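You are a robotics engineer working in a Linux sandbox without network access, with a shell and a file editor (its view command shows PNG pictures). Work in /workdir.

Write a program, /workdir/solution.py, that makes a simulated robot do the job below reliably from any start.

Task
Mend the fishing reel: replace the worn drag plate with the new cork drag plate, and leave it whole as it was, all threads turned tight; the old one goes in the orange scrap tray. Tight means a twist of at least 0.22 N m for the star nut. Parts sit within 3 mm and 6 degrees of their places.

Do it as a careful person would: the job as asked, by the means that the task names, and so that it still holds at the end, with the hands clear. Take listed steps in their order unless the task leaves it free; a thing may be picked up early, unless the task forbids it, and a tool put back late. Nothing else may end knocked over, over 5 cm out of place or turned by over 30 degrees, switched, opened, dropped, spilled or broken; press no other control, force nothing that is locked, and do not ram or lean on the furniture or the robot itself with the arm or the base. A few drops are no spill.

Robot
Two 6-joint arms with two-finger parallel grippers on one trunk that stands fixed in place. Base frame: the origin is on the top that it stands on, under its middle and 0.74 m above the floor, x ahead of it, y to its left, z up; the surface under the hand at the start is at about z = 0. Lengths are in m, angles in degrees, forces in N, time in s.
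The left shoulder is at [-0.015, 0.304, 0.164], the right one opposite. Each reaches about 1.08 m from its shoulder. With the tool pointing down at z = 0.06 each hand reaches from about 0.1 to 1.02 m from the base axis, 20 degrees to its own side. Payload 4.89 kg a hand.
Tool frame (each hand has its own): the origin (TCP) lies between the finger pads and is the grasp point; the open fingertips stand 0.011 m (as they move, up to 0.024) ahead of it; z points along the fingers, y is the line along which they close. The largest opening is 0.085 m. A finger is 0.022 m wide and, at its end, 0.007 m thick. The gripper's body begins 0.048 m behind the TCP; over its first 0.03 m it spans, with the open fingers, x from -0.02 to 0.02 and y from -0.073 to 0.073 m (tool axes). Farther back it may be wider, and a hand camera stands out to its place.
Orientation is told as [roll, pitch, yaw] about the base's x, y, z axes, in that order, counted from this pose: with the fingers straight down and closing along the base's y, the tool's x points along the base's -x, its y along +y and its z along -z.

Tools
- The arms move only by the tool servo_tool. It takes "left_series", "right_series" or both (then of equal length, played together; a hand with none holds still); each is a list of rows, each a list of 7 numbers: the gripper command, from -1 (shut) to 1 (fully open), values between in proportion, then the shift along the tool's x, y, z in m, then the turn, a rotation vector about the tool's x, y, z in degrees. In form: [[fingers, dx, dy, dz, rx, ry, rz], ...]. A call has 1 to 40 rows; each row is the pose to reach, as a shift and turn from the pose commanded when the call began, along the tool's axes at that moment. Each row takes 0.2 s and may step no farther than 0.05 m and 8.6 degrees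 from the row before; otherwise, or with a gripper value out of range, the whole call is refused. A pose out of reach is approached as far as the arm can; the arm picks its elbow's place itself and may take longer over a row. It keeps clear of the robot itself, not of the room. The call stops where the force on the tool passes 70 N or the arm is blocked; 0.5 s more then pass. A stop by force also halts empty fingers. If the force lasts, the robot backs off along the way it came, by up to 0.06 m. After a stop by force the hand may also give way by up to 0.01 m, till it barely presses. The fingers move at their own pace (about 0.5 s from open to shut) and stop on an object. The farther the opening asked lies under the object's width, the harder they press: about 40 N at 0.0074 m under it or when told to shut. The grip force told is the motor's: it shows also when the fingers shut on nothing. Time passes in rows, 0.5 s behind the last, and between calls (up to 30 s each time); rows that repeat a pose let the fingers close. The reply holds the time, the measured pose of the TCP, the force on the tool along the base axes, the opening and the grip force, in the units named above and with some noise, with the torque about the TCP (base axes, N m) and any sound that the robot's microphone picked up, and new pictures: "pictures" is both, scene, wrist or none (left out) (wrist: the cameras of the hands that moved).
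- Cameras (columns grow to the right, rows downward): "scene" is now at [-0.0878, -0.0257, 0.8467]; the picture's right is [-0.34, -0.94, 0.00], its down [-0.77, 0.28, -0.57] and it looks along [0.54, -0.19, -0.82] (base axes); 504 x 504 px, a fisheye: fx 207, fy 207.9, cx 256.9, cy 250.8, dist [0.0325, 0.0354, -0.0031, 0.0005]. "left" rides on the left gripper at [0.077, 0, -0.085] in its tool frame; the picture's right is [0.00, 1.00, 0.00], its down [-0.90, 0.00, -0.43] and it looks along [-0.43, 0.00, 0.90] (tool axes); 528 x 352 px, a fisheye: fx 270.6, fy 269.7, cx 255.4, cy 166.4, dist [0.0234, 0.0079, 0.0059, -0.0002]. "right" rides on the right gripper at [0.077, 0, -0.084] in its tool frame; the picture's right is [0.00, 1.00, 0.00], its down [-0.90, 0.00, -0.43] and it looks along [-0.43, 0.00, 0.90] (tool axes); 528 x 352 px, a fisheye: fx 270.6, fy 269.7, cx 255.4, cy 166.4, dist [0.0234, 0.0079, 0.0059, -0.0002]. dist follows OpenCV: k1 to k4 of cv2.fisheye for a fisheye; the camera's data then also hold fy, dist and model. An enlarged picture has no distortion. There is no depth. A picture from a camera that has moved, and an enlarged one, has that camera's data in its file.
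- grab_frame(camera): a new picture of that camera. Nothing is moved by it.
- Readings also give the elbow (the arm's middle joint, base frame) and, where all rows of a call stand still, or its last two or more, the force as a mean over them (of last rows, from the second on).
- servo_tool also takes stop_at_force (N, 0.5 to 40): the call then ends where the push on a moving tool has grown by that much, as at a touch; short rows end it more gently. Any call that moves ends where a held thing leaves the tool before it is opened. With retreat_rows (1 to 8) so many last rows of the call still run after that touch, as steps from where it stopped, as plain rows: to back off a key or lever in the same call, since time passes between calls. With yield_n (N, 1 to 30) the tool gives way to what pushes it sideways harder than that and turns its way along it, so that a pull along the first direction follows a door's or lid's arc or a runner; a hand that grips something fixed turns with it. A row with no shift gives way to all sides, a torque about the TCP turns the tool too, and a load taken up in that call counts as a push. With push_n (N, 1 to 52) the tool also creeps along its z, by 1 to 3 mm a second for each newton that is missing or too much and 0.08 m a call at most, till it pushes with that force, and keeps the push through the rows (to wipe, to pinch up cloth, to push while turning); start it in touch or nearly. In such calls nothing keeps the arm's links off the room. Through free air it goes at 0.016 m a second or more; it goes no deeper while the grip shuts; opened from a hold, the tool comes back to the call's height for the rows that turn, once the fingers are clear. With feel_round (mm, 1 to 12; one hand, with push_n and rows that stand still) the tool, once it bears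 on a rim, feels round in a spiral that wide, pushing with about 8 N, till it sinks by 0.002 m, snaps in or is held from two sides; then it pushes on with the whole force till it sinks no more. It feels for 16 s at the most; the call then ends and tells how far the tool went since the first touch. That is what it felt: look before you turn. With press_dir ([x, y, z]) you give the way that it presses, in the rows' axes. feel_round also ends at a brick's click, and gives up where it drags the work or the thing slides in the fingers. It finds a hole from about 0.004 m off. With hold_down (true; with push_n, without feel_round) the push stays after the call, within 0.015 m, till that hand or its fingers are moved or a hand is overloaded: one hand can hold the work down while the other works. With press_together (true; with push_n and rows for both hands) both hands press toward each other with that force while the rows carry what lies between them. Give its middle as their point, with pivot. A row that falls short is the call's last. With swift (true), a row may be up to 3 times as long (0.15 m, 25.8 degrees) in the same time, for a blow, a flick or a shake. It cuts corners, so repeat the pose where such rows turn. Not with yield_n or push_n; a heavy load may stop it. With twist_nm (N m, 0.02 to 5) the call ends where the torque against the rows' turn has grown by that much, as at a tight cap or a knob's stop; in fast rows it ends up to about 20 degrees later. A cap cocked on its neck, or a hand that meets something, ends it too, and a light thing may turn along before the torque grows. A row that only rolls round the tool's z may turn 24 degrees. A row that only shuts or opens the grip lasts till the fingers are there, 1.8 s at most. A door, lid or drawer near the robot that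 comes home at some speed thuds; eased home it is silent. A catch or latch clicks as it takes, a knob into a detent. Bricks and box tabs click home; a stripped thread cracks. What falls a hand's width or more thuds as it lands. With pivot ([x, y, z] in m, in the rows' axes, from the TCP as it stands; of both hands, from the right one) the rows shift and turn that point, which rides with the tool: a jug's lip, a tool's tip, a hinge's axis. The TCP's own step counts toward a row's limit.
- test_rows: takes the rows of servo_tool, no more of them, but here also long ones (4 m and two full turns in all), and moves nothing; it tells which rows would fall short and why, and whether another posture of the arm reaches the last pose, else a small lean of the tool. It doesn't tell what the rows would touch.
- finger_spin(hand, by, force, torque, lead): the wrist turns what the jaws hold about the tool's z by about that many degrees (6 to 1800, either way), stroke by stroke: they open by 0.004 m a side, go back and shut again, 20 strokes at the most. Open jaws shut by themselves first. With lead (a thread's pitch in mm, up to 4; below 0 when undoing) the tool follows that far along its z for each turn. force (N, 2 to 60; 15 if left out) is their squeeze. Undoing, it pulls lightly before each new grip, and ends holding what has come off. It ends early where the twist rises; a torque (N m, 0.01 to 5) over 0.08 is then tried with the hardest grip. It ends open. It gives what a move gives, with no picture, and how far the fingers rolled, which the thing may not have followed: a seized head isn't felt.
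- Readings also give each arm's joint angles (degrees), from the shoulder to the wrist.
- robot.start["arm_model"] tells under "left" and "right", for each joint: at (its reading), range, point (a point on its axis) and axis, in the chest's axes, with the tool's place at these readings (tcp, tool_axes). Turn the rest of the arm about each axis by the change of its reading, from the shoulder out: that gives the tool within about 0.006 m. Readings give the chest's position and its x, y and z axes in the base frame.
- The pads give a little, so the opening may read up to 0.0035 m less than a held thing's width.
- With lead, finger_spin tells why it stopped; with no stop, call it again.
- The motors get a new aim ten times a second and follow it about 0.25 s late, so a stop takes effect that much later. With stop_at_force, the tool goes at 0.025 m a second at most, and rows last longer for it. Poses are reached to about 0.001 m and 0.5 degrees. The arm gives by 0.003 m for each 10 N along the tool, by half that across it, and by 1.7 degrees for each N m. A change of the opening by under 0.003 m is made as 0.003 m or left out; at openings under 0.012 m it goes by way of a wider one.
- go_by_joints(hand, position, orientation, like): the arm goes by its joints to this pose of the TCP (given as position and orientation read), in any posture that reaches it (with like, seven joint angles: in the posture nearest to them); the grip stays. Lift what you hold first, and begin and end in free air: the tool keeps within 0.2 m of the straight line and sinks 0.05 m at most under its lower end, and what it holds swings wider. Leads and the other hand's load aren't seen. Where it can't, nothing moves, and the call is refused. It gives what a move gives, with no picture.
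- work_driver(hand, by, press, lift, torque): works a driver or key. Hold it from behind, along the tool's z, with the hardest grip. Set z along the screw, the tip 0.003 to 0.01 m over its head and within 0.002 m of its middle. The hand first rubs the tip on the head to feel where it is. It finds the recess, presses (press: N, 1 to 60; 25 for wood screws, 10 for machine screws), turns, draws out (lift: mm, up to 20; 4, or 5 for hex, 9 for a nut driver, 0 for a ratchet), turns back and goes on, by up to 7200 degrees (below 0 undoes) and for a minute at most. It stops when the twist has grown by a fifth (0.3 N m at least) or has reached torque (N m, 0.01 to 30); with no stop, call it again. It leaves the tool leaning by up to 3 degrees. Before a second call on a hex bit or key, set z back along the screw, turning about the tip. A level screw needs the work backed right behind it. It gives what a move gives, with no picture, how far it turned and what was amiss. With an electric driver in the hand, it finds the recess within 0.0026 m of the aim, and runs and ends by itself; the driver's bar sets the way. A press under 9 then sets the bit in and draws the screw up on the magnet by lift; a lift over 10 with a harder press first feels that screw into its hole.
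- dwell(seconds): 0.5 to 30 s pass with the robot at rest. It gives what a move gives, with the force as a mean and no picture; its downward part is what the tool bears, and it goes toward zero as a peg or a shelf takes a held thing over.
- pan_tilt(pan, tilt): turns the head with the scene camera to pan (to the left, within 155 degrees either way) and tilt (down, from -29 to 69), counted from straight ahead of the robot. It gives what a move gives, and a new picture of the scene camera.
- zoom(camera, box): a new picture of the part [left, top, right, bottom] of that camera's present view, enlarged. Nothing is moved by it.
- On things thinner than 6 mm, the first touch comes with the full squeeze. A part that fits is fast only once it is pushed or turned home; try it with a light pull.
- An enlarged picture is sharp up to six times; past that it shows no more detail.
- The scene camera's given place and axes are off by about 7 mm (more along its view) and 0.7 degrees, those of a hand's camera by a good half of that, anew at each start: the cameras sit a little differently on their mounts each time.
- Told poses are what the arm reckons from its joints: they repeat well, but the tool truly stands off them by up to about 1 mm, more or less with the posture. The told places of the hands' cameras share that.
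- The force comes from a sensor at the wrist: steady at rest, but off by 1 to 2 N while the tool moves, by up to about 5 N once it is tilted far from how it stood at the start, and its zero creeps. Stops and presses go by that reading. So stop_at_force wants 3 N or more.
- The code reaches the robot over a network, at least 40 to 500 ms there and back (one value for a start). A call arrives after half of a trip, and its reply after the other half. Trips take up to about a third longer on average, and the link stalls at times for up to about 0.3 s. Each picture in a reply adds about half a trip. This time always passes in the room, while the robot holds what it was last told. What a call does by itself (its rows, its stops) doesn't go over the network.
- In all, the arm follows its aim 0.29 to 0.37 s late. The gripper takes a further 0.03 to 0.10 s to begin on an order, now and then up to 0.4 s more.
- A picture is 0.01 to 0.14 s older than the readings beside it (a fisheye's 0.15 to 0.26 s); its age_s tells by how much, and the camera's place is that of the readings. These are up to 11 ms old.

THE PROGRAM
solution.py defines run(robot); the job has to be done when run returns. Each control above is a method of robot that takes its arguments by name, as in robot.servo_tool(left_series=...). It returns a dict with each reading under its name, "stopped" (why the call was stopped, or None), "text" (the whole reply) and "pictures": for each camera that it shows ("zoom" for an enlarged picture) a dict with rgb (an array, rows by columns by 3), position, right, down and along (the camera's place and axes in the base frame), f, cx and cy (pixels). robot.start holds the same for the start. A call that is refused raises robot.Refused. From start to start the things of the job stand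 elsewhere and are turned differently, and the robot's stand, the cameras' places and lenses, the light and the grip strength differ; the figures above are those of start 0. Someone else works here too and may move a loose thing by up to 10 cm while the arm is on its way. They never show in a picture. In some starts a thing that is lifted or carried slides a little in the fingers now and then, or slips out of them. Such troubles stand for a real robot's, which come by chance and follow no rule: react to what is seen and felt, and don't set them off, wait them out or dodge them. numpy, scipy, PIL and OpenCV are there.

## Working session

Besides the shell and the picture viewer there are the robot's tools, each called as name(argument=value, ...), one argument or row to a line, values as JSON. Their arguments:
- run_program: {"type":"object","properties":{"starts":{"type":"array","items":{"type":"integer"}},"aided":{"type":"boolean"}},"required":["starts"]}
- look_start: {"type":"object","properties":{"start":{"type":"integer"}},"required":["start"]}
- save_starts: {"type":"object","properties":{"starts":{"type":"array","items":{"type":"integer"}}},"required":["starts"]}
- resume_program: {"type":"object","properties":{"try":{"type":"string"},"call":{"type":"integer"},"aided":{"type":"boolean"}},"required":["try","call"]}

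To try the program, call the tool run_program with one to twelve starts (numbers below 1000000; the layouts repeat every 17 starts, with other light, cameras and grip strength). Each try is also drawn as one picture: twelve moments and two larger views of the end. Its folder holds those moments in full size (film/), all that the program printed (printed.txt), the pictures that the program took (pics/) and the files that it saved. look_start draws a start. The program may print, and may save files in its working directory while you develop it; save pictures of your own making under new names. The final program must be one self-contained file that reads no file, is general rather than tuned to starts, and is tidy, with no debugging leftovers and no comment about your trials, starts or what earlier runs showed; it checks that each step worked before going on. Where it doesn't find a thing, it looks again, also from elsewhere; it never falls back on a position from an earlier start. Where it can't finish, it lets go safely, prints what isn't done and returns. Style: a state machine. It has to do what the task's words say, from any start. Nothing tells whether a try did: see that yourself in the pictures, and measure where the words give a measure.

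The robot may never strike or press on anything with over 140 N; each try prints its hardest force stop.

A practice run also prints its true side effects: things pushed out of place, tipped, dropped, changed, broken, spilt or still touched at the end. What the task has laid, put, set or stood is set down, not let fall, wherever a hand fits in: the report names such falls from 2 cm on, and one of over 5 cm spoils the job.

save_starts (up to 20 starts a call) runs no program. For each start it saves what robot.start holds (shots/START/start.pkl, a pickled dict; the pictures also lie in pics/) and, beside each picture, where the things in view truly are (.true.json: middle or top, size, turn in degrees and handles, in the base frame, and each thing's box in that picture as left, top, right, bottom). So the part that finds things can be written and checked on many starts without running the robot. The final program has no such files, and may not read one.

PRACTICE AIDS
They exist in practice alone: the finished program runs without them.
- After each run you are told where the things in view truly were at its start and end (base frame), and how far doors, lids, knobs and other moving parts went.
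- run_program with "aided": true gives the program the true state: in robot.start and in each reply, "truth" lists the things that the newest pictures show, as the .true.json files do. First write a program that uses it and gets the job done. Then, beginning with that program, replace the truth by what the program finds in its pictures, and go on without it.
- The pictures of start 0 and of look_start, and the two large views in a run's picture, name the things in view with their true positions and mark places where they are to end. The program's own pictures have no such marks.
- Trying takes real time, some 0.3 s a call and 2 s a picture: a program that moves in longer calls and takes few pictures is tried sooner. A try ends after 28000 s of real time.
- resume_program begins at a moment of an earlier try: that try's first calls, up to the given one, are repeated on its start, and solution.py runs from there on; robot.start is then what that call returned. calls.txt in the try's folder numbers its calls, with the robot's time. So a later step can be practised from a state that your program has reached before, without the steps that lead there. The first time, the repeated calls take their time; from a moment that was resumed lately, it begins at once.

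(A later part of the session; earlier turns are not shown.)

```bash
cd /workdir; ls; wc -l src/*.py dev/*; cat src/a_model.py src/b_view.py
```

```text
dev
pics
runs
shots
solution.py
src
start0
   92 src/a_model.py
  137 src/b_view.py
  136 src/c_find.py
  159 src/d_hand.py
   74 src/e_room.py
  177 src/f_cell.py
  378 src/g_job.py
   91 dev/base.py
    5 dev/build.sh
   59 dev/cal1.py
   12 dev/ds.py
   15 dev/e1.py
   14 dev/e10.py
   24 dev/e11.py
   23 dev/e12.py
   21 dev/e13.py
   12 dev/e2.py
    8 dev/e3.py
   23 dev/e4.py
   14 dev/e5.py
    8 dev/e6.py
    8 dev/e7.py
   15 dev/e8.py
   13 dev/e9.py
   20 dev/meas.py
   16 dev/meas2.py
   15 dev/mont.py
   18 dev/show.py
   18 dev/top.py
   25 dev/tv1.py
    9 dev/tv2.py
   13 dev/tv3.py
   16 dev/tv4.py
   12 dev/tv5.py
   52 dev/wrap.py
   27 dev/x1.py
 1759 total
"""Mend a fishing reel: swap its worn drag plate for the new cork one.

The right arm does the work and its hand camera does the measuring; the left arm keeps out of the way.
Lengths are in metres and angles in degrees. A part's place is the middle of its underside.
"""
from dataclasses import dataclass, replace
from functools import cached_property

import cv2
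import numpy as np
from scipy.optimize import least_squares
from scipy.spatial.transform import Rotation

X, Y, Z = np.eye(3)


# ---------------------------------------------------------------- the reel and its parts

@dataclass(frozen=True)
class Part:
    """A round part that goes on the spindle. Heights count from its underside."""
    name: str
    radius: float
    height: float
    seat: float         # height above the table at which it sits on the reel
    width: float        # between the pads
    tips: float         # height of the fingertips in a grip
    rings: tuple        # (radius, height) of the circular edges seen from above
    face: tuple         # (radius, height) of a circle on its top that shows its colour
    colour: str
    period: int = 0     # the tool's yaw in a grip is the part's plus a multiple of this; 0 for any yaw


NUT = Part('star nut', 0.0235, 0.012, 0.103, 0.044, 0.0015, ((0.00425, 0.012), (0.01025, 0.012)), (0.007, 0.012),
           'red', 60)
COLLAR = Part('collar', 0.011, 0.012, 0.091, 0.022, 0.0015, ((0.00445, 0.012), (0.01025, 0.012)), (0.0075, 0.012),
              'brass')
SPOOL = Part('spool', 0.05, 0.047, 0.049, 0.032, 0.031, ((0.0044, 0.042), (0.0152, 0.042), (0.0496, 0.028)),
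             (0.043, 0.028), 'grey', 180)
WORN = Part('worn plate', 0.026, 0.009, 0.040, 0.052, 0.001, ((0.0257, 0.009),), (0.016, 0.009), 'dark')
CORK = Part('cork plate', 0.026, 0.009, 0.040, 0.052, 0.001, ((0.0044, 0.009), (0.0255, 0.009)), (0.016, 0.009), 'cork')

SPINDLE_TOP = 0.1145
PITCH, THREAD_START = 0.00125, 0.1105      # the nut rests at that height before its thread takes
DOT_CIRCLE, DOT_RADIUS, DOT_HEIGHT = 0.033, 0.00645, 0.028
DOT_ANGLES = np.array([45, 90, 135, 225, 270, 315])
TRAY_HALF, TRAY_HEIGHT, TRAY_FLOOR = np.array([0.065, 0.055]), 0.02, 0.004
LEAFLET_HALF, LEAFLET_HEIGHT = np.array([0.21, 0.0965]), 0.265


@dataclass
class Pose:
    """Where a thing is and how it is turned about the vertical."""
    place: np.ndarray
    yaw: float = 0.0


# ---------------------------------------------------------------- geometry

def heading(angle):
    """Horizontal unit vectors at these angles from the x axis."""
    angle = np.radians(angle)
    return np.stack([np.cos(angle), np.sin(angle), np.zeros_like(angle)], -1)


def bearing(vector):
    return np.degrees(np.arctan2(vector[1], vector[0]))


def wrap(angle, period=360):
    return (angle + period / 2) % period - period / 2


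def at_height(point, z):
    return np.array([point[0], point[1], z])


def span(a, b):
    """Horizontal distance between two points."""
    return float(np.hypot(a[0] - b[0], a[1] - b[1]))


def tool_axes(yaw, lean=0.0, roll=0.0):
    """The tool's axes as columns. A positive lean swings the fingertips to the camera's side."""
    return Rotation.from_euler('xyz', [roll, lean, yaw], degrees=True).as_matrix() @ np.diag([-1.0, 1.0, -1.0])


def fingertip(opening):
    """How far the fingertips stand ahead of the TCP."""
    return np.sqrt(0.0575 ** 2 - (opening / 2 - 0.0057) ** 2) - 0.033


# ---------------------------------------------------------------- pictures

class View:
    """A picture with its camera's place and axes (the rows right, down and along)."""

    def __init__(self, picture, place=None, axes=None):
        self.lens = picture
        self.place = np.array(picture['position']) if place is None else place
        self.axes = np.array([picture[k] for k in ('right', 'down', 'along')]) if axes is None else axes

    @cached_property
    def image(self):
        return cv2.GaussianBlur(self.lens['rgb'].astype(np.float32), (0, 0), 0.6)

    def project(self, points):
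        x, y, z = np.moveaxis((points - self.place) @ self.axes.T, -1, 0)
        lens = self.lens
        if lens.get('model') == 'fisheye':
            off_axis = np.maximum(np.hypot(x, y), 1e-9)
            angle = np.minimum(np.arctan2(off_axis, z), 1.5)
            scale = angle * np.polyval([*lens['dist'][::-1], 1], angle ** 2) / off_axis
        else:
            scale = 1 / np.maximum(z, 1e-6)
        return np.stack([lens['cx'] + lens['f'] * x * scale, lens['cy'] + lens.get('fy', lens['f']) * y * scale], -1)

    def sample(self, image, points):
        """What an image like this view's holds at a two-dimensional array of points; nan outside it."""
        pixels = np.clip(self.project(points), -9, 9999).astype(np.float32)
        return cv2.remap(image, pixels, None, cv2.INTER_LINEAR, borderValue=(np.nan,) * 3)

    def colours(self, points):
        return self.sample(self.image, points)

    def pixel_size(self, point):
        return np.linalg.norm(point - self.place) / self.lens['f']

    def box(self, point, radius):
        """A square of the picture that holds a ball of this radius round the point."""
        size = np.array(self.lens['rgb'].shape[1::-1])
        half = np.clip(radius / self.pixel_size(point), 30, size.min() / 2)
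        middle = np.clip(self.project(point), half, size - half)
        return [int(edge) for edge in (*(middle - half), *(middle + half))]


def flat_grid(middle, half, step):
    """Points on the level plane through middle, with x along the columns and y along the rows."""
    ticks = np.arange(-round(half / step), round(half / step) + 1) * step
    return middle + ticks[None, :, None] * X + ticks[:, None, None] * Y


def has_colour(rgb, name):
    """Which of a two-dimensional array of colours are of that kind."""
    hue, saturation, value = np.moveaxis(cv2.cvtColor(np.nan_to_num(rgb) / 255, cv2.COLOR_RGB2HSV), -1, 0)
    hue = wrap(hue)
    low, high, paler, richer, darker, brighter = {
        'red': (-25, 8, 0.45, 1, 0.08, 1),
        'orange': (6, 24, 0.55, 1, 0.15, 1),
        'cork': (20, 55, 0.18, 0.8, 0.15, 1),
        'brass': (25, 75, 0.15, 1, 0.12, 1),
        'grey': (-180, 180, 0, 0.4, 0.2, 1),
        'dark': (-180, 180, 0, 1, 0.001, 0.42),
        'paper': (-180, 180, 0, 0.2, 0.35, 1),
        'table': (95, 172, 0.12, 0.7, 0.08, 0.8),
    }[name]
    return ((low <= hue) & (hue <= high) & (paler <= saturation) & (saturation <= richer)
            & (darker <= value) & (value <= brighter))


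def edge_strength(view, rings, places, blur):
    """For each place, how well each ring round it shows as an edge, from 0 to 1."""
    outward = heading(np.arange(0, 360, 9.0) + 2)
    strengths = []
    for radius, height in rings:
        middles = places[:, None] + height * Z
        inner, outer = (view.colours(middles + (radius + side) * outward) for side in (-blur, blur))
        step = np.linalg.norm(outer - inner, axis=-1) / (np.linalg.norm(outer + inner, axis=-1) + 40)
        step = np.nan_to_num(step)
        strengths.append(np.mean(step / (step + 0.06), axis=1))
    return np.array(strengths)


def fit_rings(view, rings, guess, freedoms):
    """Shift the rings from guess, by at most the vectors in freedoms, to where they lie best on edges.

    Returns the place, and for each ring how much better it shows there than a little wider or narrower.
    """
    limit = np.linalg.norm(freedoms, axis=1)
    directions = np.array(freedoms) / limit[:, None]
    pixel = view.pixel_size(guess)
    shift, reach, step = np.zeros_like(limit), limit, max(min(limit.max() / 3, 0.001), pixel)
    while step > 0.00004:
        ticks = [np.arange(-np.ceil(r / step), np.ceil(r / step) + 1) * step for r in reach]
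        shifts = np.clip(shift + np.stack(np.meshgrid(*ticks), -1).reshape(-1, len(reach)), -limit, limit)
        strength = edge_strength(view, rings, guess + shifts @ directions, max(0.7 * step, pixel))
        shift = shifts[np.argmax(np.sqrt(strength).sum(0))]
        reach, step = np.minimum(reach, 1.5 * step), step / 2.5
    place = guess + shift @ directions
    blur, aside = max(1.3 * pixel, 0.0003), max(4 * pixel, 0.0016)
    on, wider, narrower = (edge_strength(view, [(r + d, h) for r, h in rings], place[None], blur)[:, 0]
                           for d in (0, aside, -aside))
    return place, on - np.minimum(wider, narrower)


def colour_share(view, part, place):
    """How much of the part's face, if it lay there, has the part's colour."""
    radius, height = part.face
    circle = place + height * Z + radius * heading(np.arange(0, 360, 7.5))
    return float(has_colour(view.colours(circle[None]), part.colour).mean())


def part_yaw(view, part, place):
    """The direction of an arm of the nut, or of the spool's two knobs."""
    if not part.period:
        return 0.0
    yaws = np.arange(0, part.period, 0.5)
    if part is NUT:
        arms = heading(yaws[:, None] + np.arange(0, 360, 60.0))
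        points = np.concatenate([place + 0.0105 * Z + r * arms for r in np.linspace(0.015, 0.021, 7)], axis=1)
        match = has_colour(view.colours(points), 'red').mean(1)
    else:
        dots = place + DOT_HEIGHT * Z + DOT_CIRCLE * heading(yaws[:, None] + DOT_ANGLES)
        points = np.concatenate([dots + 0.8 * DOT_RADIUS * way for way in heading(np.arange(0, 360, 45.0))], axis=1)
        match = -np.log(np.nan_to_num(view.colours(points).max(-1), nan=100) + 20).mean(1)
    best = yaws[np.argmax(match)]
    near = wrap(yaws - best, part.period)
    weight = np.maximum(match - match.max() + 0.3 * np.ptp(match), 0) * (abs(near) < 20) + 1e-9
    return float(best + np.average(near, weights=weight))


def see_part(view, part, guess, freedoms):
    """The part's pose near guess, or None if it is not there."""
    place, edges = fit_rings(view, part.rings, guess, freedoms)
    if min(edges[-1], edges.mean()) < 0.25 or colour_share(view, part, place) < 0.45:
        return None
    return Pose(place, part_yaw(view, part, place))
```

```bash
cd /workdir; cat src/c_find.py src/d_hand.py
```

```text
# ---------------------------------------------------------------- finding things on the table

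BENCH = np.array([0.33, -0.25, 0.0])     # middle of the part of the table that is searched
BENCH_HALF, CELL = 0.5, 0.002


def blobs(mask, grid, least, most):
    """The middle and the points of each patch of the mask with an area between least and most, largest first."""
    count, labels, stats, _ = cv2.connectedComponentsWithStats(mask.astype(np.uint8))
    areas = stats[:, cv2.CC_STAT_AREA] * CELL ** 2
    patches = [grid[labels == k] for k in np.argsort(-areas) if k > 0 and least <= areas[k] <= most]
    return [(points.mean(0), points) for points in patches]


def colour_blobs(view, colour, z, least, most):
    grid = flat_grid(BENCH + z * Z, BENCH_HALF, CELL)
    mask = has_colour(view.colours(grid), colour).astype(np.uint8)
    return blobs(cv2.morphologyEx(mask, cv2.MORPH_CLOSE, np.ones((3, 3))), grid, least, most)


def match_dots(view, guess, reach):
    """The spool's pose near guess that best fits its black dots, and how dark they are there."""
    places = flat_grid(guess + DOT_HEIGHT * Z, reach, 0.0015).reshape(-1, 3)
    angles = np.arange(0, 360, 5)

    def brightness(radius):
        return np.nan_to_num(view.colours(places[:, None] + radius * heading(angles)).max(-1))

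    flange = np.percentile(brightness(0.0445), 30, axis=1)[:, None] + 1
    dark = np.mean([np.clip(1 - brightness(DOT_CIRCLE + d) / flange, 0, 1) for d in (-0.0045, 0, 0.0045)], axis=0)
    dots = (angles[:36, None] + DOT_ANGLES) // 5
    match = np.mean([dark[:, (dots + k) % 72] for k in (-1, 0, 1)], axis=(0, 3))
    match -= np.mean([dark[:, (dots + k) % 72] for k in (-4, 4)], axis=(0, 3))
    place, yaw = np.unravel_index(np.argmax(match), match.shape)
    return Pose(places[place] - DOT_HEIGHT * Z, float(angles[yaw])), float(match.max())


def find_reel(views):
    """The spool under a red star that shows in two views; pictures of it on the leaflet lie at other heights."""
    best, best_match = None, 0.25
    for view in views:
        for star, _ in colour_blobs(view, 'red', NUT.seat + NUT.height, 3e-4, 25e-4):
            fits = [match_dots(other, at_height(star, SPOOL.seat), 0.018) for other in views]
            fits.sort(key=lambda fit: -fit[1])
            if fits[1][1] > best_match:
                best, best_match = fits[0][0], fits[1][1]
    return best


def find_tray(view):
    for _, points in colour_blobs(view, 'orange', TRAY_HEIGHT / 2, 0.006, 0.025):
        middle, size, angle = cv2.minAreaRect(points[:, :2].astype(np.float32))
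        if np.all(abs(np.sort(size)[::-1] - 2 * TRAY_HALF - 0.006) < 0.018):
            return Pose(at_height(middle, 0), angle if size[0] > size[1] else angle + 90)
    return None


def find_leaflet(views):
    """The pose of the folded leaflet: its near face is paper up to its border and no farther."""
    along, up = np.linspace(-0.9, 0.9, 9), np.linspace(0.1, 0.9, 5)

    def border(inset):
        """Points of the face this far inside its border, as (along the ridge, across it, up)."""
        u, t = 1 - inset / LEAFLET_HALF[0], inset / LEAFLET_HEIGHT
        face = np.array([(a, b) for a in along for b in (t, 1 - t)] + [(a, b) for a in (-u, u) for b in up])
        return np.c_[face[:, 0] * LEAFLET_HALF[0], (face[:, 1] - 1) * LEAFLET_HALF[1], face[:, 1] * LEAFLET_HEIGHT]

    papers = [np.float32(has_colour(view.image, 'paper')) - has_colour(view.image, 'table') for view in views]
    best, half, yaws = Pose(BENCH + 0.1 * X, -90.0), 0.36, np.arange(-90, 90, 6.0)
    for step in (0.02, 0.008, 0.003):
        places, fits = flat_grid(best.place, half, step).reshape(-1, 1, 3), []
        for yaw in best.yaw + yaws:
            axes = np.array([heading(yaw), heading(yaw + 90), Z])
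            match = sum(np.nan_to_num(view.sample(paper, places + border(step) @ axes)
                                      - view.sample(paper, places + border(-step) @ axes)).mean(1)
                        for view, paper in zip(views, papers))
            fits.append((match.max(), Pose(places[np.argmax(match), 0], yaw)))
        match, best = max(fits, key=lambda fit: fit[0])
        half, yaws = 1.5 * step, np.linspace(-1, 1, 7) * 300 * step
    return best if match > 0.6 else None


def bare_table(views):
    """For each point of the bench, whether some view shows the bare table there."""
    grid = flat_grid(BENCH, BENCH_HALF, CELL)
    bare = np.any([has_colour(view.colours(grid), 'table') for view in views], axis=0).astype(np.uint8)
    return cv2.medianBlur(bare, 3)


def likely_places(view, part, near):
    """Up to five places on the table where a round patch of the part's colour and size shows."""
    grid = flat_grid(BENCH, BENCH_HALF, CELL)
    mask = np.float32(has_colour(view.colours(grid + part.face[1] * Z), part.colour))
    distance = np.linalg.norm(flat_grid(np.zeros(3), 1.5 * part.radius + 0.004, CELL), axis=-1)
    inside = (0.005 < distance) & (distance < part.rings[-1][0] + 0.001)
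    outside = (part.radius + 0.003 < distance) & (distance < 1.5 * part.radius + 0.004)
    match = cv2.filter2D(mask, -1, np.float32(inside / inside.sum() - outside / outside.sum()))
    places = []
    while len(places) < 12 and match.max() > 0.3:
        peak = np.unravel_index(np.argmax(match), match.shape)
        places.append((match[peak] - span(grid[peak], near), grid[peak]))
        match[np.linalg.norm(grid - grid[peak], axis=-1) < 2 * part.radius] = 0
    return [place for _, place in sorted(places, key=lambda pair: -pair[0])[:5]]


def fit_mount(hand, shots, reel):
    """Fit the hand camera's mounting error and the reel's pose to the dots and the nut in (picture, stance) shots.

    Leaves the error with the hand, and returns the reel's pose and the typical miss.
    """
    marks = []
    for shot in shots:
        view = hand.view(*shot)
        spool, _ = match_dots(view, at_height(reel.place, SPOOL.seat), 0.016)
        yaw = reel.yaw + wrap(spool.yaw - reel.yaw, 180)
        circles = [(DOT_RADIUS, DOT_CIRCLE, angle, SPOOL.seat + DOT_HEIGHT, 0.003) for angle in DOT_ANGLES]
        for radius, out, angle, z, reach in circles + [(NUT.rings[0][0], 0, 0, NUT.seat + NUT.height, 0.006)]:
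            rings = [(radius, 0)] if out else [(radius, 0) for radius, _ in NUT.rings]
            middle, edges = fit_rings(view, rings, at_height(spool.place + out * heading(yaw + angle), z),
                                     [reach * X, reach * Y])
            if edges.min() > (0.5 if out else 0.25):
                marks.append((shot, out, angle, z, view.project(middle), view.pixel_size(middle)))
    if len(marks) < 10:
        return reel, np.inf

    def misses(values):
        hand.mount_error = values[:6]
        return np.concatenate([
            size * (hand.view(*shot).project(at_height(values[6:8], z) + out * heading(values[8] + angle)) - pixel)
            for shot, out, angle, z, pixel, size in marks] + [values[:3] / 20, values[3:6] / 35])

    fit = least_squares(misses, [*hand.mount_error, *reel.place[:2], reel.yaw], loss='soft_l1', f_scale=0.0002,
                        x_scale=[0.001] * 3 + [0.01] * 3 + [0.001, 0.001, 1], gtol=None)
    return Pose(at_height(fit.x[6:8], 0), fit.x[8]), float(np.percentile(abs(misses(fit.x)), 75))


# ---------------------------------------------------------------- the hand

class Slipped(Exception):
    """The part is no longer in the fingers."""


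class Bumped(Exception):
    """A move through what seemed to be free air was stopped."""


class Stuck(Exception):
    """The job cannot go on."""


@dataclass(frozen=True)
class Stance:
    """A pose of the tool. The yaw is not wrapped, so it also tells how the wrist is wound."""
    place: np.ndarray
    yaw: float
    lean: float = 0.0
    roll: float = 0.0

    @cached_property
    def axes(self):
        return tool_axes(self.yaw, self.lean, self.roll)

    def raised(self, by):
        return replace(self, place=self.place + by * Z)

    def at(self, z):
        return replace(self, place=at_height(self.place, z))


class Hand:
    """One arm with its gripper and camera."""

    def __init__(self, robot, side):
        self.robot, self.side, self.reply, self.fingers = robot, side, robot.start, 1.0
        self.base = at_height(robot.start['arm_model'][side]['point'][0], 0)
        camera, stance = View(robot.start['pictures'][side]), self.stance
        self.lens = camera.lens
        self.mount_place = (camera.place - stance.place) @ stance.axes
        self.mount_axes = Rotation.from_matrix(camera.axes @ stance.axes).as_matrix()
        self.mount_error = np.zeros(6)
        self.aim = stance       # the pose last commanded; rows count from it

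    def reading(self, name):
        return np.array(self.reply[f'{self.side}_{name}'])

    @property
    def stance(self):
        roll, lean, yaw = self.reading('orientation')
        joints = self.reading('joint angles')
        wound = joints[0] - joints[6]
        return Stance(self.reading('position'), wound + wrap(yaw - wound), lean, roll)

    @property
    def opening(self):
        return float(self.reading('grip_width'))

    @property
    def winding(self):
        return float(self.reading('joint angles')[6])

    def arm_bearing(self, point):
        """The shoulder's angle with the wrist over this point: the yaw in the middle of the wrist's range."""
        return bearing(point - self.base) - np.degrees(np.arcsin(min(0.134 / span(point, self.base), 1)))

    # seeing

    def view(self, picture, stance):
        axes = self.mount_axes @ stance.axes.T
        place = stance.place + stance.axes @ self.mount_place + self.mount_error[:3] @ axes
        return View(picture, place, Rotation.from_rotvec(self.mount_error[3:]).as_matrix() @ axes)

    def look(self):
        return self.view(self.robot.grab_frame(camera=self.side)['pictures'][self.side], self.stance)

    def look_at(self, point, radius):
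        box = self.view(self.lens, self.stance).box(point, radius)
        return self.view(self.robot.zoom(camera=self.side, box=box)['pictures']['zoom'], self.stance)

    # moving

    def series(self, path):
        """The rows for a path of stances."""
        aim = self.aim
        return {f'{self.side}_series': [
            [self.fingers, *map(float, (s.place - aim.place) @ aim.axes),
             *map(float, Rotation.from_matrix(aim.axes.T @ s.axes).as_rotvec(degrees=True))] for s in path]}

    def play(self, path, **options):
        """Follow the path and tell whether something stopped the tool."""
        self.reply = self.robot.servo_tool(**self.series(path), pictures='none', **options)
        stopped, now = self.reply['stopped'] or '', self.stance
        if 'now the measured one' in stopped or 'feel_round' in options:
            self.aim = now
        elif stopped or 'push_n' in options:
            self.aim = (self.aim if stopped else path[-1]).at(now.place[2])
        else:
            self.aim = path[-1]
        turn = Rotation.from_matrix(now.axes.T @ self.aim.axes).magnitude()
        if turn > np.radians(2) or np.linalg.norm(now.place - self.aim.place) > 0.004:
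            self.aim = now
        if 'left the tool' in stopped:
            raise Slipped
        return bool(stopped)

    def path(self, start, *stances, step=0.04):
        """Steps from stance to stance that swing round the arm's base instead of cutting close to it."""
        def polar(s):
            return np.array([span(s.place, self.base), bearing(s.place - self.base), s.place[2], s.yaw, s.lean, s.roll])

        steps = []
        for a, b in zip(map(polar, (start, *stances)), map(polar, stances)):
            change = b - a
            length = np.linalg.norm([change[0], np.radians(change[1]) * max(a[0], b[0]), change[2]])
            count = int(max(length / step, abs(change[3:]).sum() / 8)) + 1
            for radius, angle, z, *turn in np.linspace(a, b, count + 1)[1:]:
                steps.append(Stance(self.base + radius * heading(angle) + z * Z, *turn))
        return steps

    def reaches(self, *stances):
        path = self.path(self.aim, *stances)
        return 'every row is in reach' in self.robot.test_rows(**self.series(path[::-(len(path) // 40 + 1)][::-1]))['text']

    def go(self, *stances):
        path = self.path(self.aim, *stances) + [stances[-1]]
        for first in range(0, len(path), 40):
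            if self.play(path[first:first + 40]):
                raise Bumped

    def lift(self, by, force=None):
        """Move straight up, or down if by is negative; with a force, tell whether a touch ended the move."""
        if not force:
            self.go(self.aim.raised(by))
            return False
        heights = np.linspace(0, by, int(abs(by) / 0.004) + 2)[1:]
        return self.play([self.aim.raised(z) for z in (*heights, by)], stop_at_force=force)

    def feel_for_hole(self):
        """Press down lightly and search in a spiral until the held part sinks."""
        self.play([self.aim] * 2, push_n=8, feel_round=4, press_dir=[float(x) for x in -Z @ self.aim.axes])

    def spin(self, angle, pitch=0.0, step=22.0, **options):
        """Turn the upright tool, clockwise from above for a positive angle, following a thread of this pitch."""
        aim = self.aim
        path = [Stance(aim.place - pitch * a / 360 * Z, aim.yaw - a, aim.lean, aim.roll)
                for a in np.linspace(0, angle, int(abs(angle) / step) + 2)[1:]]
        return self.play(path, **options)

    def rest(self):
        self.reply = self.robot.dwell(seconds=0.5)

    def set_fingers(self, opening):
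        self.fingers = float(np.clip(2 * opening / 0.085 - 1, -1, 1))
        self.play([self.aim])
```

```bash
cd /workdir; cat src/e_room.py src/f_cell.py
```

```text
# ---------------------------------------------------------------- keeping clear

def block(middle, yaw, half_length, half_width, top):
    """An upright solid standing on the table: (x, y, yaw, half length, half width, rounding, top)."""
    return middle[0], middle[1], yaw, half_length, half_width, 0, top


def column(middle, radius, top):
    return middle[0], middle[1], 0, 0, 0, radius, top


def part_solids(part, place):
    if part is SPOOL:
        return [column(place, part.radius, place[2] + DOT_HEIGHT), column(place, 0.045, place[2] + part.height)]
    return [column(place, part.radius, place[2] + part.height)]


def reel_solids(reel):
    """The back plate, and beside it the wooden block, the reel's foot and the brackets."""
    side = heading(reel.yaw + 90)
    return [column(reel.place, 0.056, 0.032),
            block(reel.place + 0.027 * side, reel.yaw, 0.042, 0.073, 0.023),
            block(reel.place + 0.065 * side, reel.yaw, 0.036, 0.015, 0.052),
            block(reel.place + 0.06 * side, reel.yaw, 0.065, 0.015, 0.012)]


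def tray_solids(tray):
    """The four walls."""
    length, width = TRAY_HALF
    return [block(tray.place + out * heading(tray.yaw + turn), tray.yaw + turn, 0.003, half, TRAY_HEIGHT)
            for turn, out, half in zip((0, 90, 180, 270), (length, width) * 2, (width, length) * 2)]


def leaflet_solids(leaflet):
    """The tent as a flight of steps."""
    return [block(leaflet.place, leaflet.yaw, LEAFLET_HALF[0] + 0.01, LEAFLET_HALF[1] * (1 - k / 9) + 0.005,
                  LEAFLET_HEIGHT * (k + 1) / 9) for k in range(9)]


def clearance(balls, solids):
    """The smallest gap between any of the balls (x, y, z, radius) and any of the solids."""
    x, y, yaw, half_length, half_width, rounding, top = np.array(solids).T
    dx, dy = balls[:, :1] - x, balls[:, 1:2] - y
    cos, sin = np.cos(np.radians(yaw)), np.sin(np.radians(yaw))
    beyond = np.maximum([abs(dx * cos + dy * sin) - half_length, abs(dy * cos - dx * sin) - half_width], 0)
    aside, above = np.hypot(*beyond) - rounding, balls[:, 2:3] - top
    gap = np.where((aside > 0) & (above > 0), np.hypot(aside, above), np.maximum(aside, above))
    return float((gap - balls[:, 3:]).min())


def hand_balls(stance, opening):
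    """Balls that cover the fingers, the gripper's body, the camera and the wrist."""
    tip, pad = fingertip(opening), opening / 2
    half = [(x, pad + 0.004, tip - back, 0.0045) for x in (-0.007, 0.007) for back in (0.004, 0.012, 0.022)]
    half += [(0, pad + 0.012, tip - 0.038, 0.014), (0, max(pad + 0.016, 0.045), -0.042, 0.018),
             (0, 0.03, -0.068, 0.022), (0.075, 0.02, -0.098, 0.026)]
    balls = np.array(half + [(x, -y, z, radius) for x, y, z, radius in half]
                     + [(0, 0, -0.068, 0.02), (0, 0, -0.11, 0.043), (0, 0, -0.16, 0.046), (0, 0, -0.24, 0.065)])
    return np.c_[stance.place + balls[:, :3] @ stance.axes.T, balls[:, 3]]


def part_balls(part, place):
    """Balls over the part's underside."""
    points = [place + share * part.radius * heading(np.arange(0, 360, 30.0)) for share in (0.3, 0.65, 1)]
    return np.c_[np.concatenate(points), np.full(36, 0.002)]


def grip_stance(part, place, yaw, lean=0.0):
    """The stance in which the pads hold a part that lies at place, with their lowest corner part.tips above it."""
    off_middle = min(abs(lean) / 5000, 0.004) * np.sign(lean)
    tip = place + (part.tips + (0.011 - abs(off_middle)) * np.sin(np.radians(abs(lean)))) * Z
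    return Stance(tip - tool_axes(yaw, lean) @ [-off_middle, 0, fingertip(part.width)], yaw, lean)


# ---------------------------------------------------------------- the work place: what is where, and safe moves in it

WRIST_RANGE = 165
MARGIN = 0.012          # gap kept to everything on the way
SPARE = 0.018           # how much wider than a part the fingers open
OUTLOOKS = (Stance(np.array([0.36, -0.36, 0.33]), 0, 25), Stance(np.array([0.27, -0.2, 0.33]), 45, 20),
            Stance(np.array([0.4, -0.15, 0.36]), -40, 25), Stance(np.array([0.2, -0.15, 0.33]), 110, 20),
            Stance(np.array([0.45, -0.45, 0.33]), -90, 20))


@dataclass
class Hold:
    """How a part sits in the fingers: its place in the tool's frame, its yaw from the tool's, and the tool's lean."""
    part: Part
    offset: np.ndarray
    yaw: float
    lean: float

    def place(self, stance):
        return stance.place + stance.axes @ self.offset

    def stance(self, place, yaw):
        return Stance(place - tool_axes(yaw, self.lean) @ self.offset, yaw, self.lean)


class Cell:
    """What the robot knows of the table, and the moves and looks that rest on it."""

    def __init__(self, robot):
        self.robot = robot
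        self.hand = Hand(robot, 'right')
        self.reel = self.tray = self.leaflet = self.bare = None
        self.stack = [WORN, SPOOL, COLLAR, NUT]     # on the spindle, lowest first
        self.lying = {}                             # the pose of each loose part that has been seen
        self.hold = None

    def seat(self, part):
        return at_height(self.reel.place, part.seat)

    def held_place(self):
        return self.hold.place(self.hand.stance)

    def solids(self, spindle=True, without=None):
        solids = [column((0, 0), 0.05, 0.1), column(self.hand.base, 0.08, 0.1), *leaflet_solids(self.leaflet),
                  *tray_solids(self.tray), *reel_solids(self.reel)]
        if spindle:
            solids.append(column(self.reel.place, 0.004, SPINDLE_TOP))
            solids += [solid for part in self.stack for solid in part_solids(part, self.seat(part))]
        return solids + [solid for part, pose in self.lying.items() if part is not without
                         for solid in part_solids(part, pose.place)]

    # moving

    def route(self, goal, opening):
        """Stances that lead up, across and down to the goal, as low as is safe; None if there are none."""
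        start, solids = self.hand.aim, self.solids()
        for z in np.arange(max(start.place[2], goal.place[2]), 0.43, 0.015):
            across = [start.at(z), *self.hand.path(start.at(z), goal.at(z), step=0.012)]
            balls = [hand_balls(s, opening) for s in across]
            if self.hold:
                balls += [part_balls(self.hold.part, self.hold.place(s)) for s in across]
            if clearance(np.concatenate(balls), solids) >= MARGIN:
                break
        else:
            return None
        middle = Stance((start.place + goal.place) / 2, (start.yaw + goal.yaw) / 2, (start.lean + goal.lean) / 2)
        outward = 0.1 * heading(bearing(middle.place - self.hand.base))
        for detour in ([], [replace(middle, place=at_height(middle.place + outward, 0.33))]):
            route = [start.at(z), *detour, goal.at(z), goal]
            if self.hand.reaches(*route):
                return route
        return None

    def travel(self, stances, solids=None, above=0.0, wound=0):
        """Go to above the best of these stances: upright, clear of things, with the wrist wound about so far.

        Returns the stance chosen, or None if none is clear and in reach.
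        """
        hand, ranked = self.hand, []
        solids = self.solids() if solids is None else solids
        opening = self.hold.part.width if self.hold else hand.opening
        for stance in stances:
            wrist = stance.place - 0.242 * stance.axes[:, 2]
            middle = hand.arm_bearing(wrist)
            winding = wrap(middle - stance.yaw)
            gap = clearance(hand_balls(stance, opening), solids)
            if abs(winding) <= WRIST_RANGE and span(wrist, hand.base) > 0.245 and gap > 0:
                cost = abs(stance.lean) / 15 + 150 * max(0.015 - gap, 0) + abs(winding - wound) / 150
                ranked.append((cost, replace(stance, yaw=middle - winding)))
        for _, stance in sorted(ranked, key=lambda pair: pair[0])[:24]:
            if route := self.route(stance.raised(above), opening):
                hand.go(*route)
                return stance
        return None

    def free_spots(self, part):
        """Places on the bare table with room for the part and the fingers, nearest to the reel first."""
        room = cv2.distanceTransform(self.bare, cv2.DIST_L2, 5)[::10, ::10] * CELL
        need, solids = part.radius + 0.045, self.solids()
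        spots = [spot for spot in flat_grid(BENCH, BENCH_HALF, CELL)[::10, ::10][room > need]
                 if 0.3 < span(spot, self.hand.base) < 0.65 and span(spot, (0, 0)) > 0.2
                 and clearance(np.array([[*spot, need]]), [solid[:6] + (1,) for solid in solids]) > 0]
        return sorted(spots, key=lambda spot: span(spot, self.reel.place))

    # looking

    def face(self, point, height, turns=(0, 45, -45, 90, -90), lean=20):
        """Bring the camera to look down on the point from this height over it; False if it can't get there."""
        stances = []
        for yaw in bearing(point - self.hand.base) + np.array(turns):
            stance = Stance(np.zeros(3), yaw, lean)
            camera = self.hand.view(self.hand.lens, stance)
            sight = camera.axes[2] - 0.15 * camera.axes[1]
            stances.append(replace(stance, place=point + sight * height / sight[2] - camera.place))
        return self.travel(stances) is not None

    def see(self, part, guess, freedoms):
        reach = max(np.linalg.norm(freedom * (1, 1, 0.5)) for freedom in freedoms)
        view = self.hand.look_at(guess + part.face[1] * Z, part.radius + reach + 0.004)
        return see_part(view, part, guess, freedoms)

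    def see_on_spindle(self, part):
        """The part's pose if it is on the spindle, at its seat or above."""
        half = (SPINDLE_TOP - part.seat) / 2 + 0.002
        return self.see(part, self.seat(part) + (half - 0.002) * Z, [half * Z, 0.0006 * X, 0.0006 * Y])

    def check_hold(self):
        """Measure how the part sits in the fingers now; tell whether it shows there, lying level."""
        hold, stance = self.hold, self.hand.stance
        if abs(self.hand.opening - hold.part.width) > 0.005:
            raise Slipped
        guess = hold.place(stance)
        view = self.hand.look_at(guess + hold.part.face[1] * Z, hold.part.radius + 0.008)
        pose = see_part(view, hold.part, guess, [0.002 * X, 0.002 * Y])
        if pose is None or span(pose.place, guess) > 0.001:
            sight = guess + hold.part.face[1] * Z - view.place
            pose = see_part(view, hold.part, guess, [0.006 * X, 0.006 * Y, 0.012 * sight / np.linalg.norm(sight)])
        if pose is None:
            return False
        hold.offset = (pose.place - stance.place) @ stance.axes
        if hold.part.period:
            hold.yaw += wrap(pose.yaw - stance.yaw - hold.yaw, hold.part.period)
        return True

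    def search(self, part, near):
        """Look round for a loose part, first about the place where it was last known; its pose, or None."""
        for attempt in range(3 + len(OUTLOOKS)):
            if attempt < 3:
                turns = np.array([0, 30, -30]) + (0, 100, -100)[attempt]
                arrived = self.face(at_height(near, 0), 0.3, turns)
            else:
                arrived = self.travel([OUTLOOKS[attempt - 3]])
            if arrived and (pose := self.spot(part, self.hand.look(), near)):
                return pose
        return None

    def spot(self, part, view, near):
        """Enlarge the likeliest places of the part in a wide view, until it is found at one of them."""
        for guess in likely_places(view, part, near):
            sight = np.linspace(view.place, guess, 30)
            if clearance(np.c_[sight, np.zeros(30)], leaflet_solids(self.leaflet)) < -0.012:
                continue
            if pose := self.see(part, guess, [0.012 * X, 0.012 * Y]):
                return pose
        return None

    def in_tray(self, place, margin):
        offset = place - self.tray.place
        return all(abs(offset @ heading(self.tray.yaw + turn)) < half - margin for turn, half in zip((0, 90), TRAY_HALF))

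    def find_tray_again(self):
        for turns in ((0, 30, -30), (90, 120), (-90, -120)):
            if self.face(self.tray.place, 0.32, turns) and (tray := find_tray(self.hand.look())):
                self.tray = tray
                return
```

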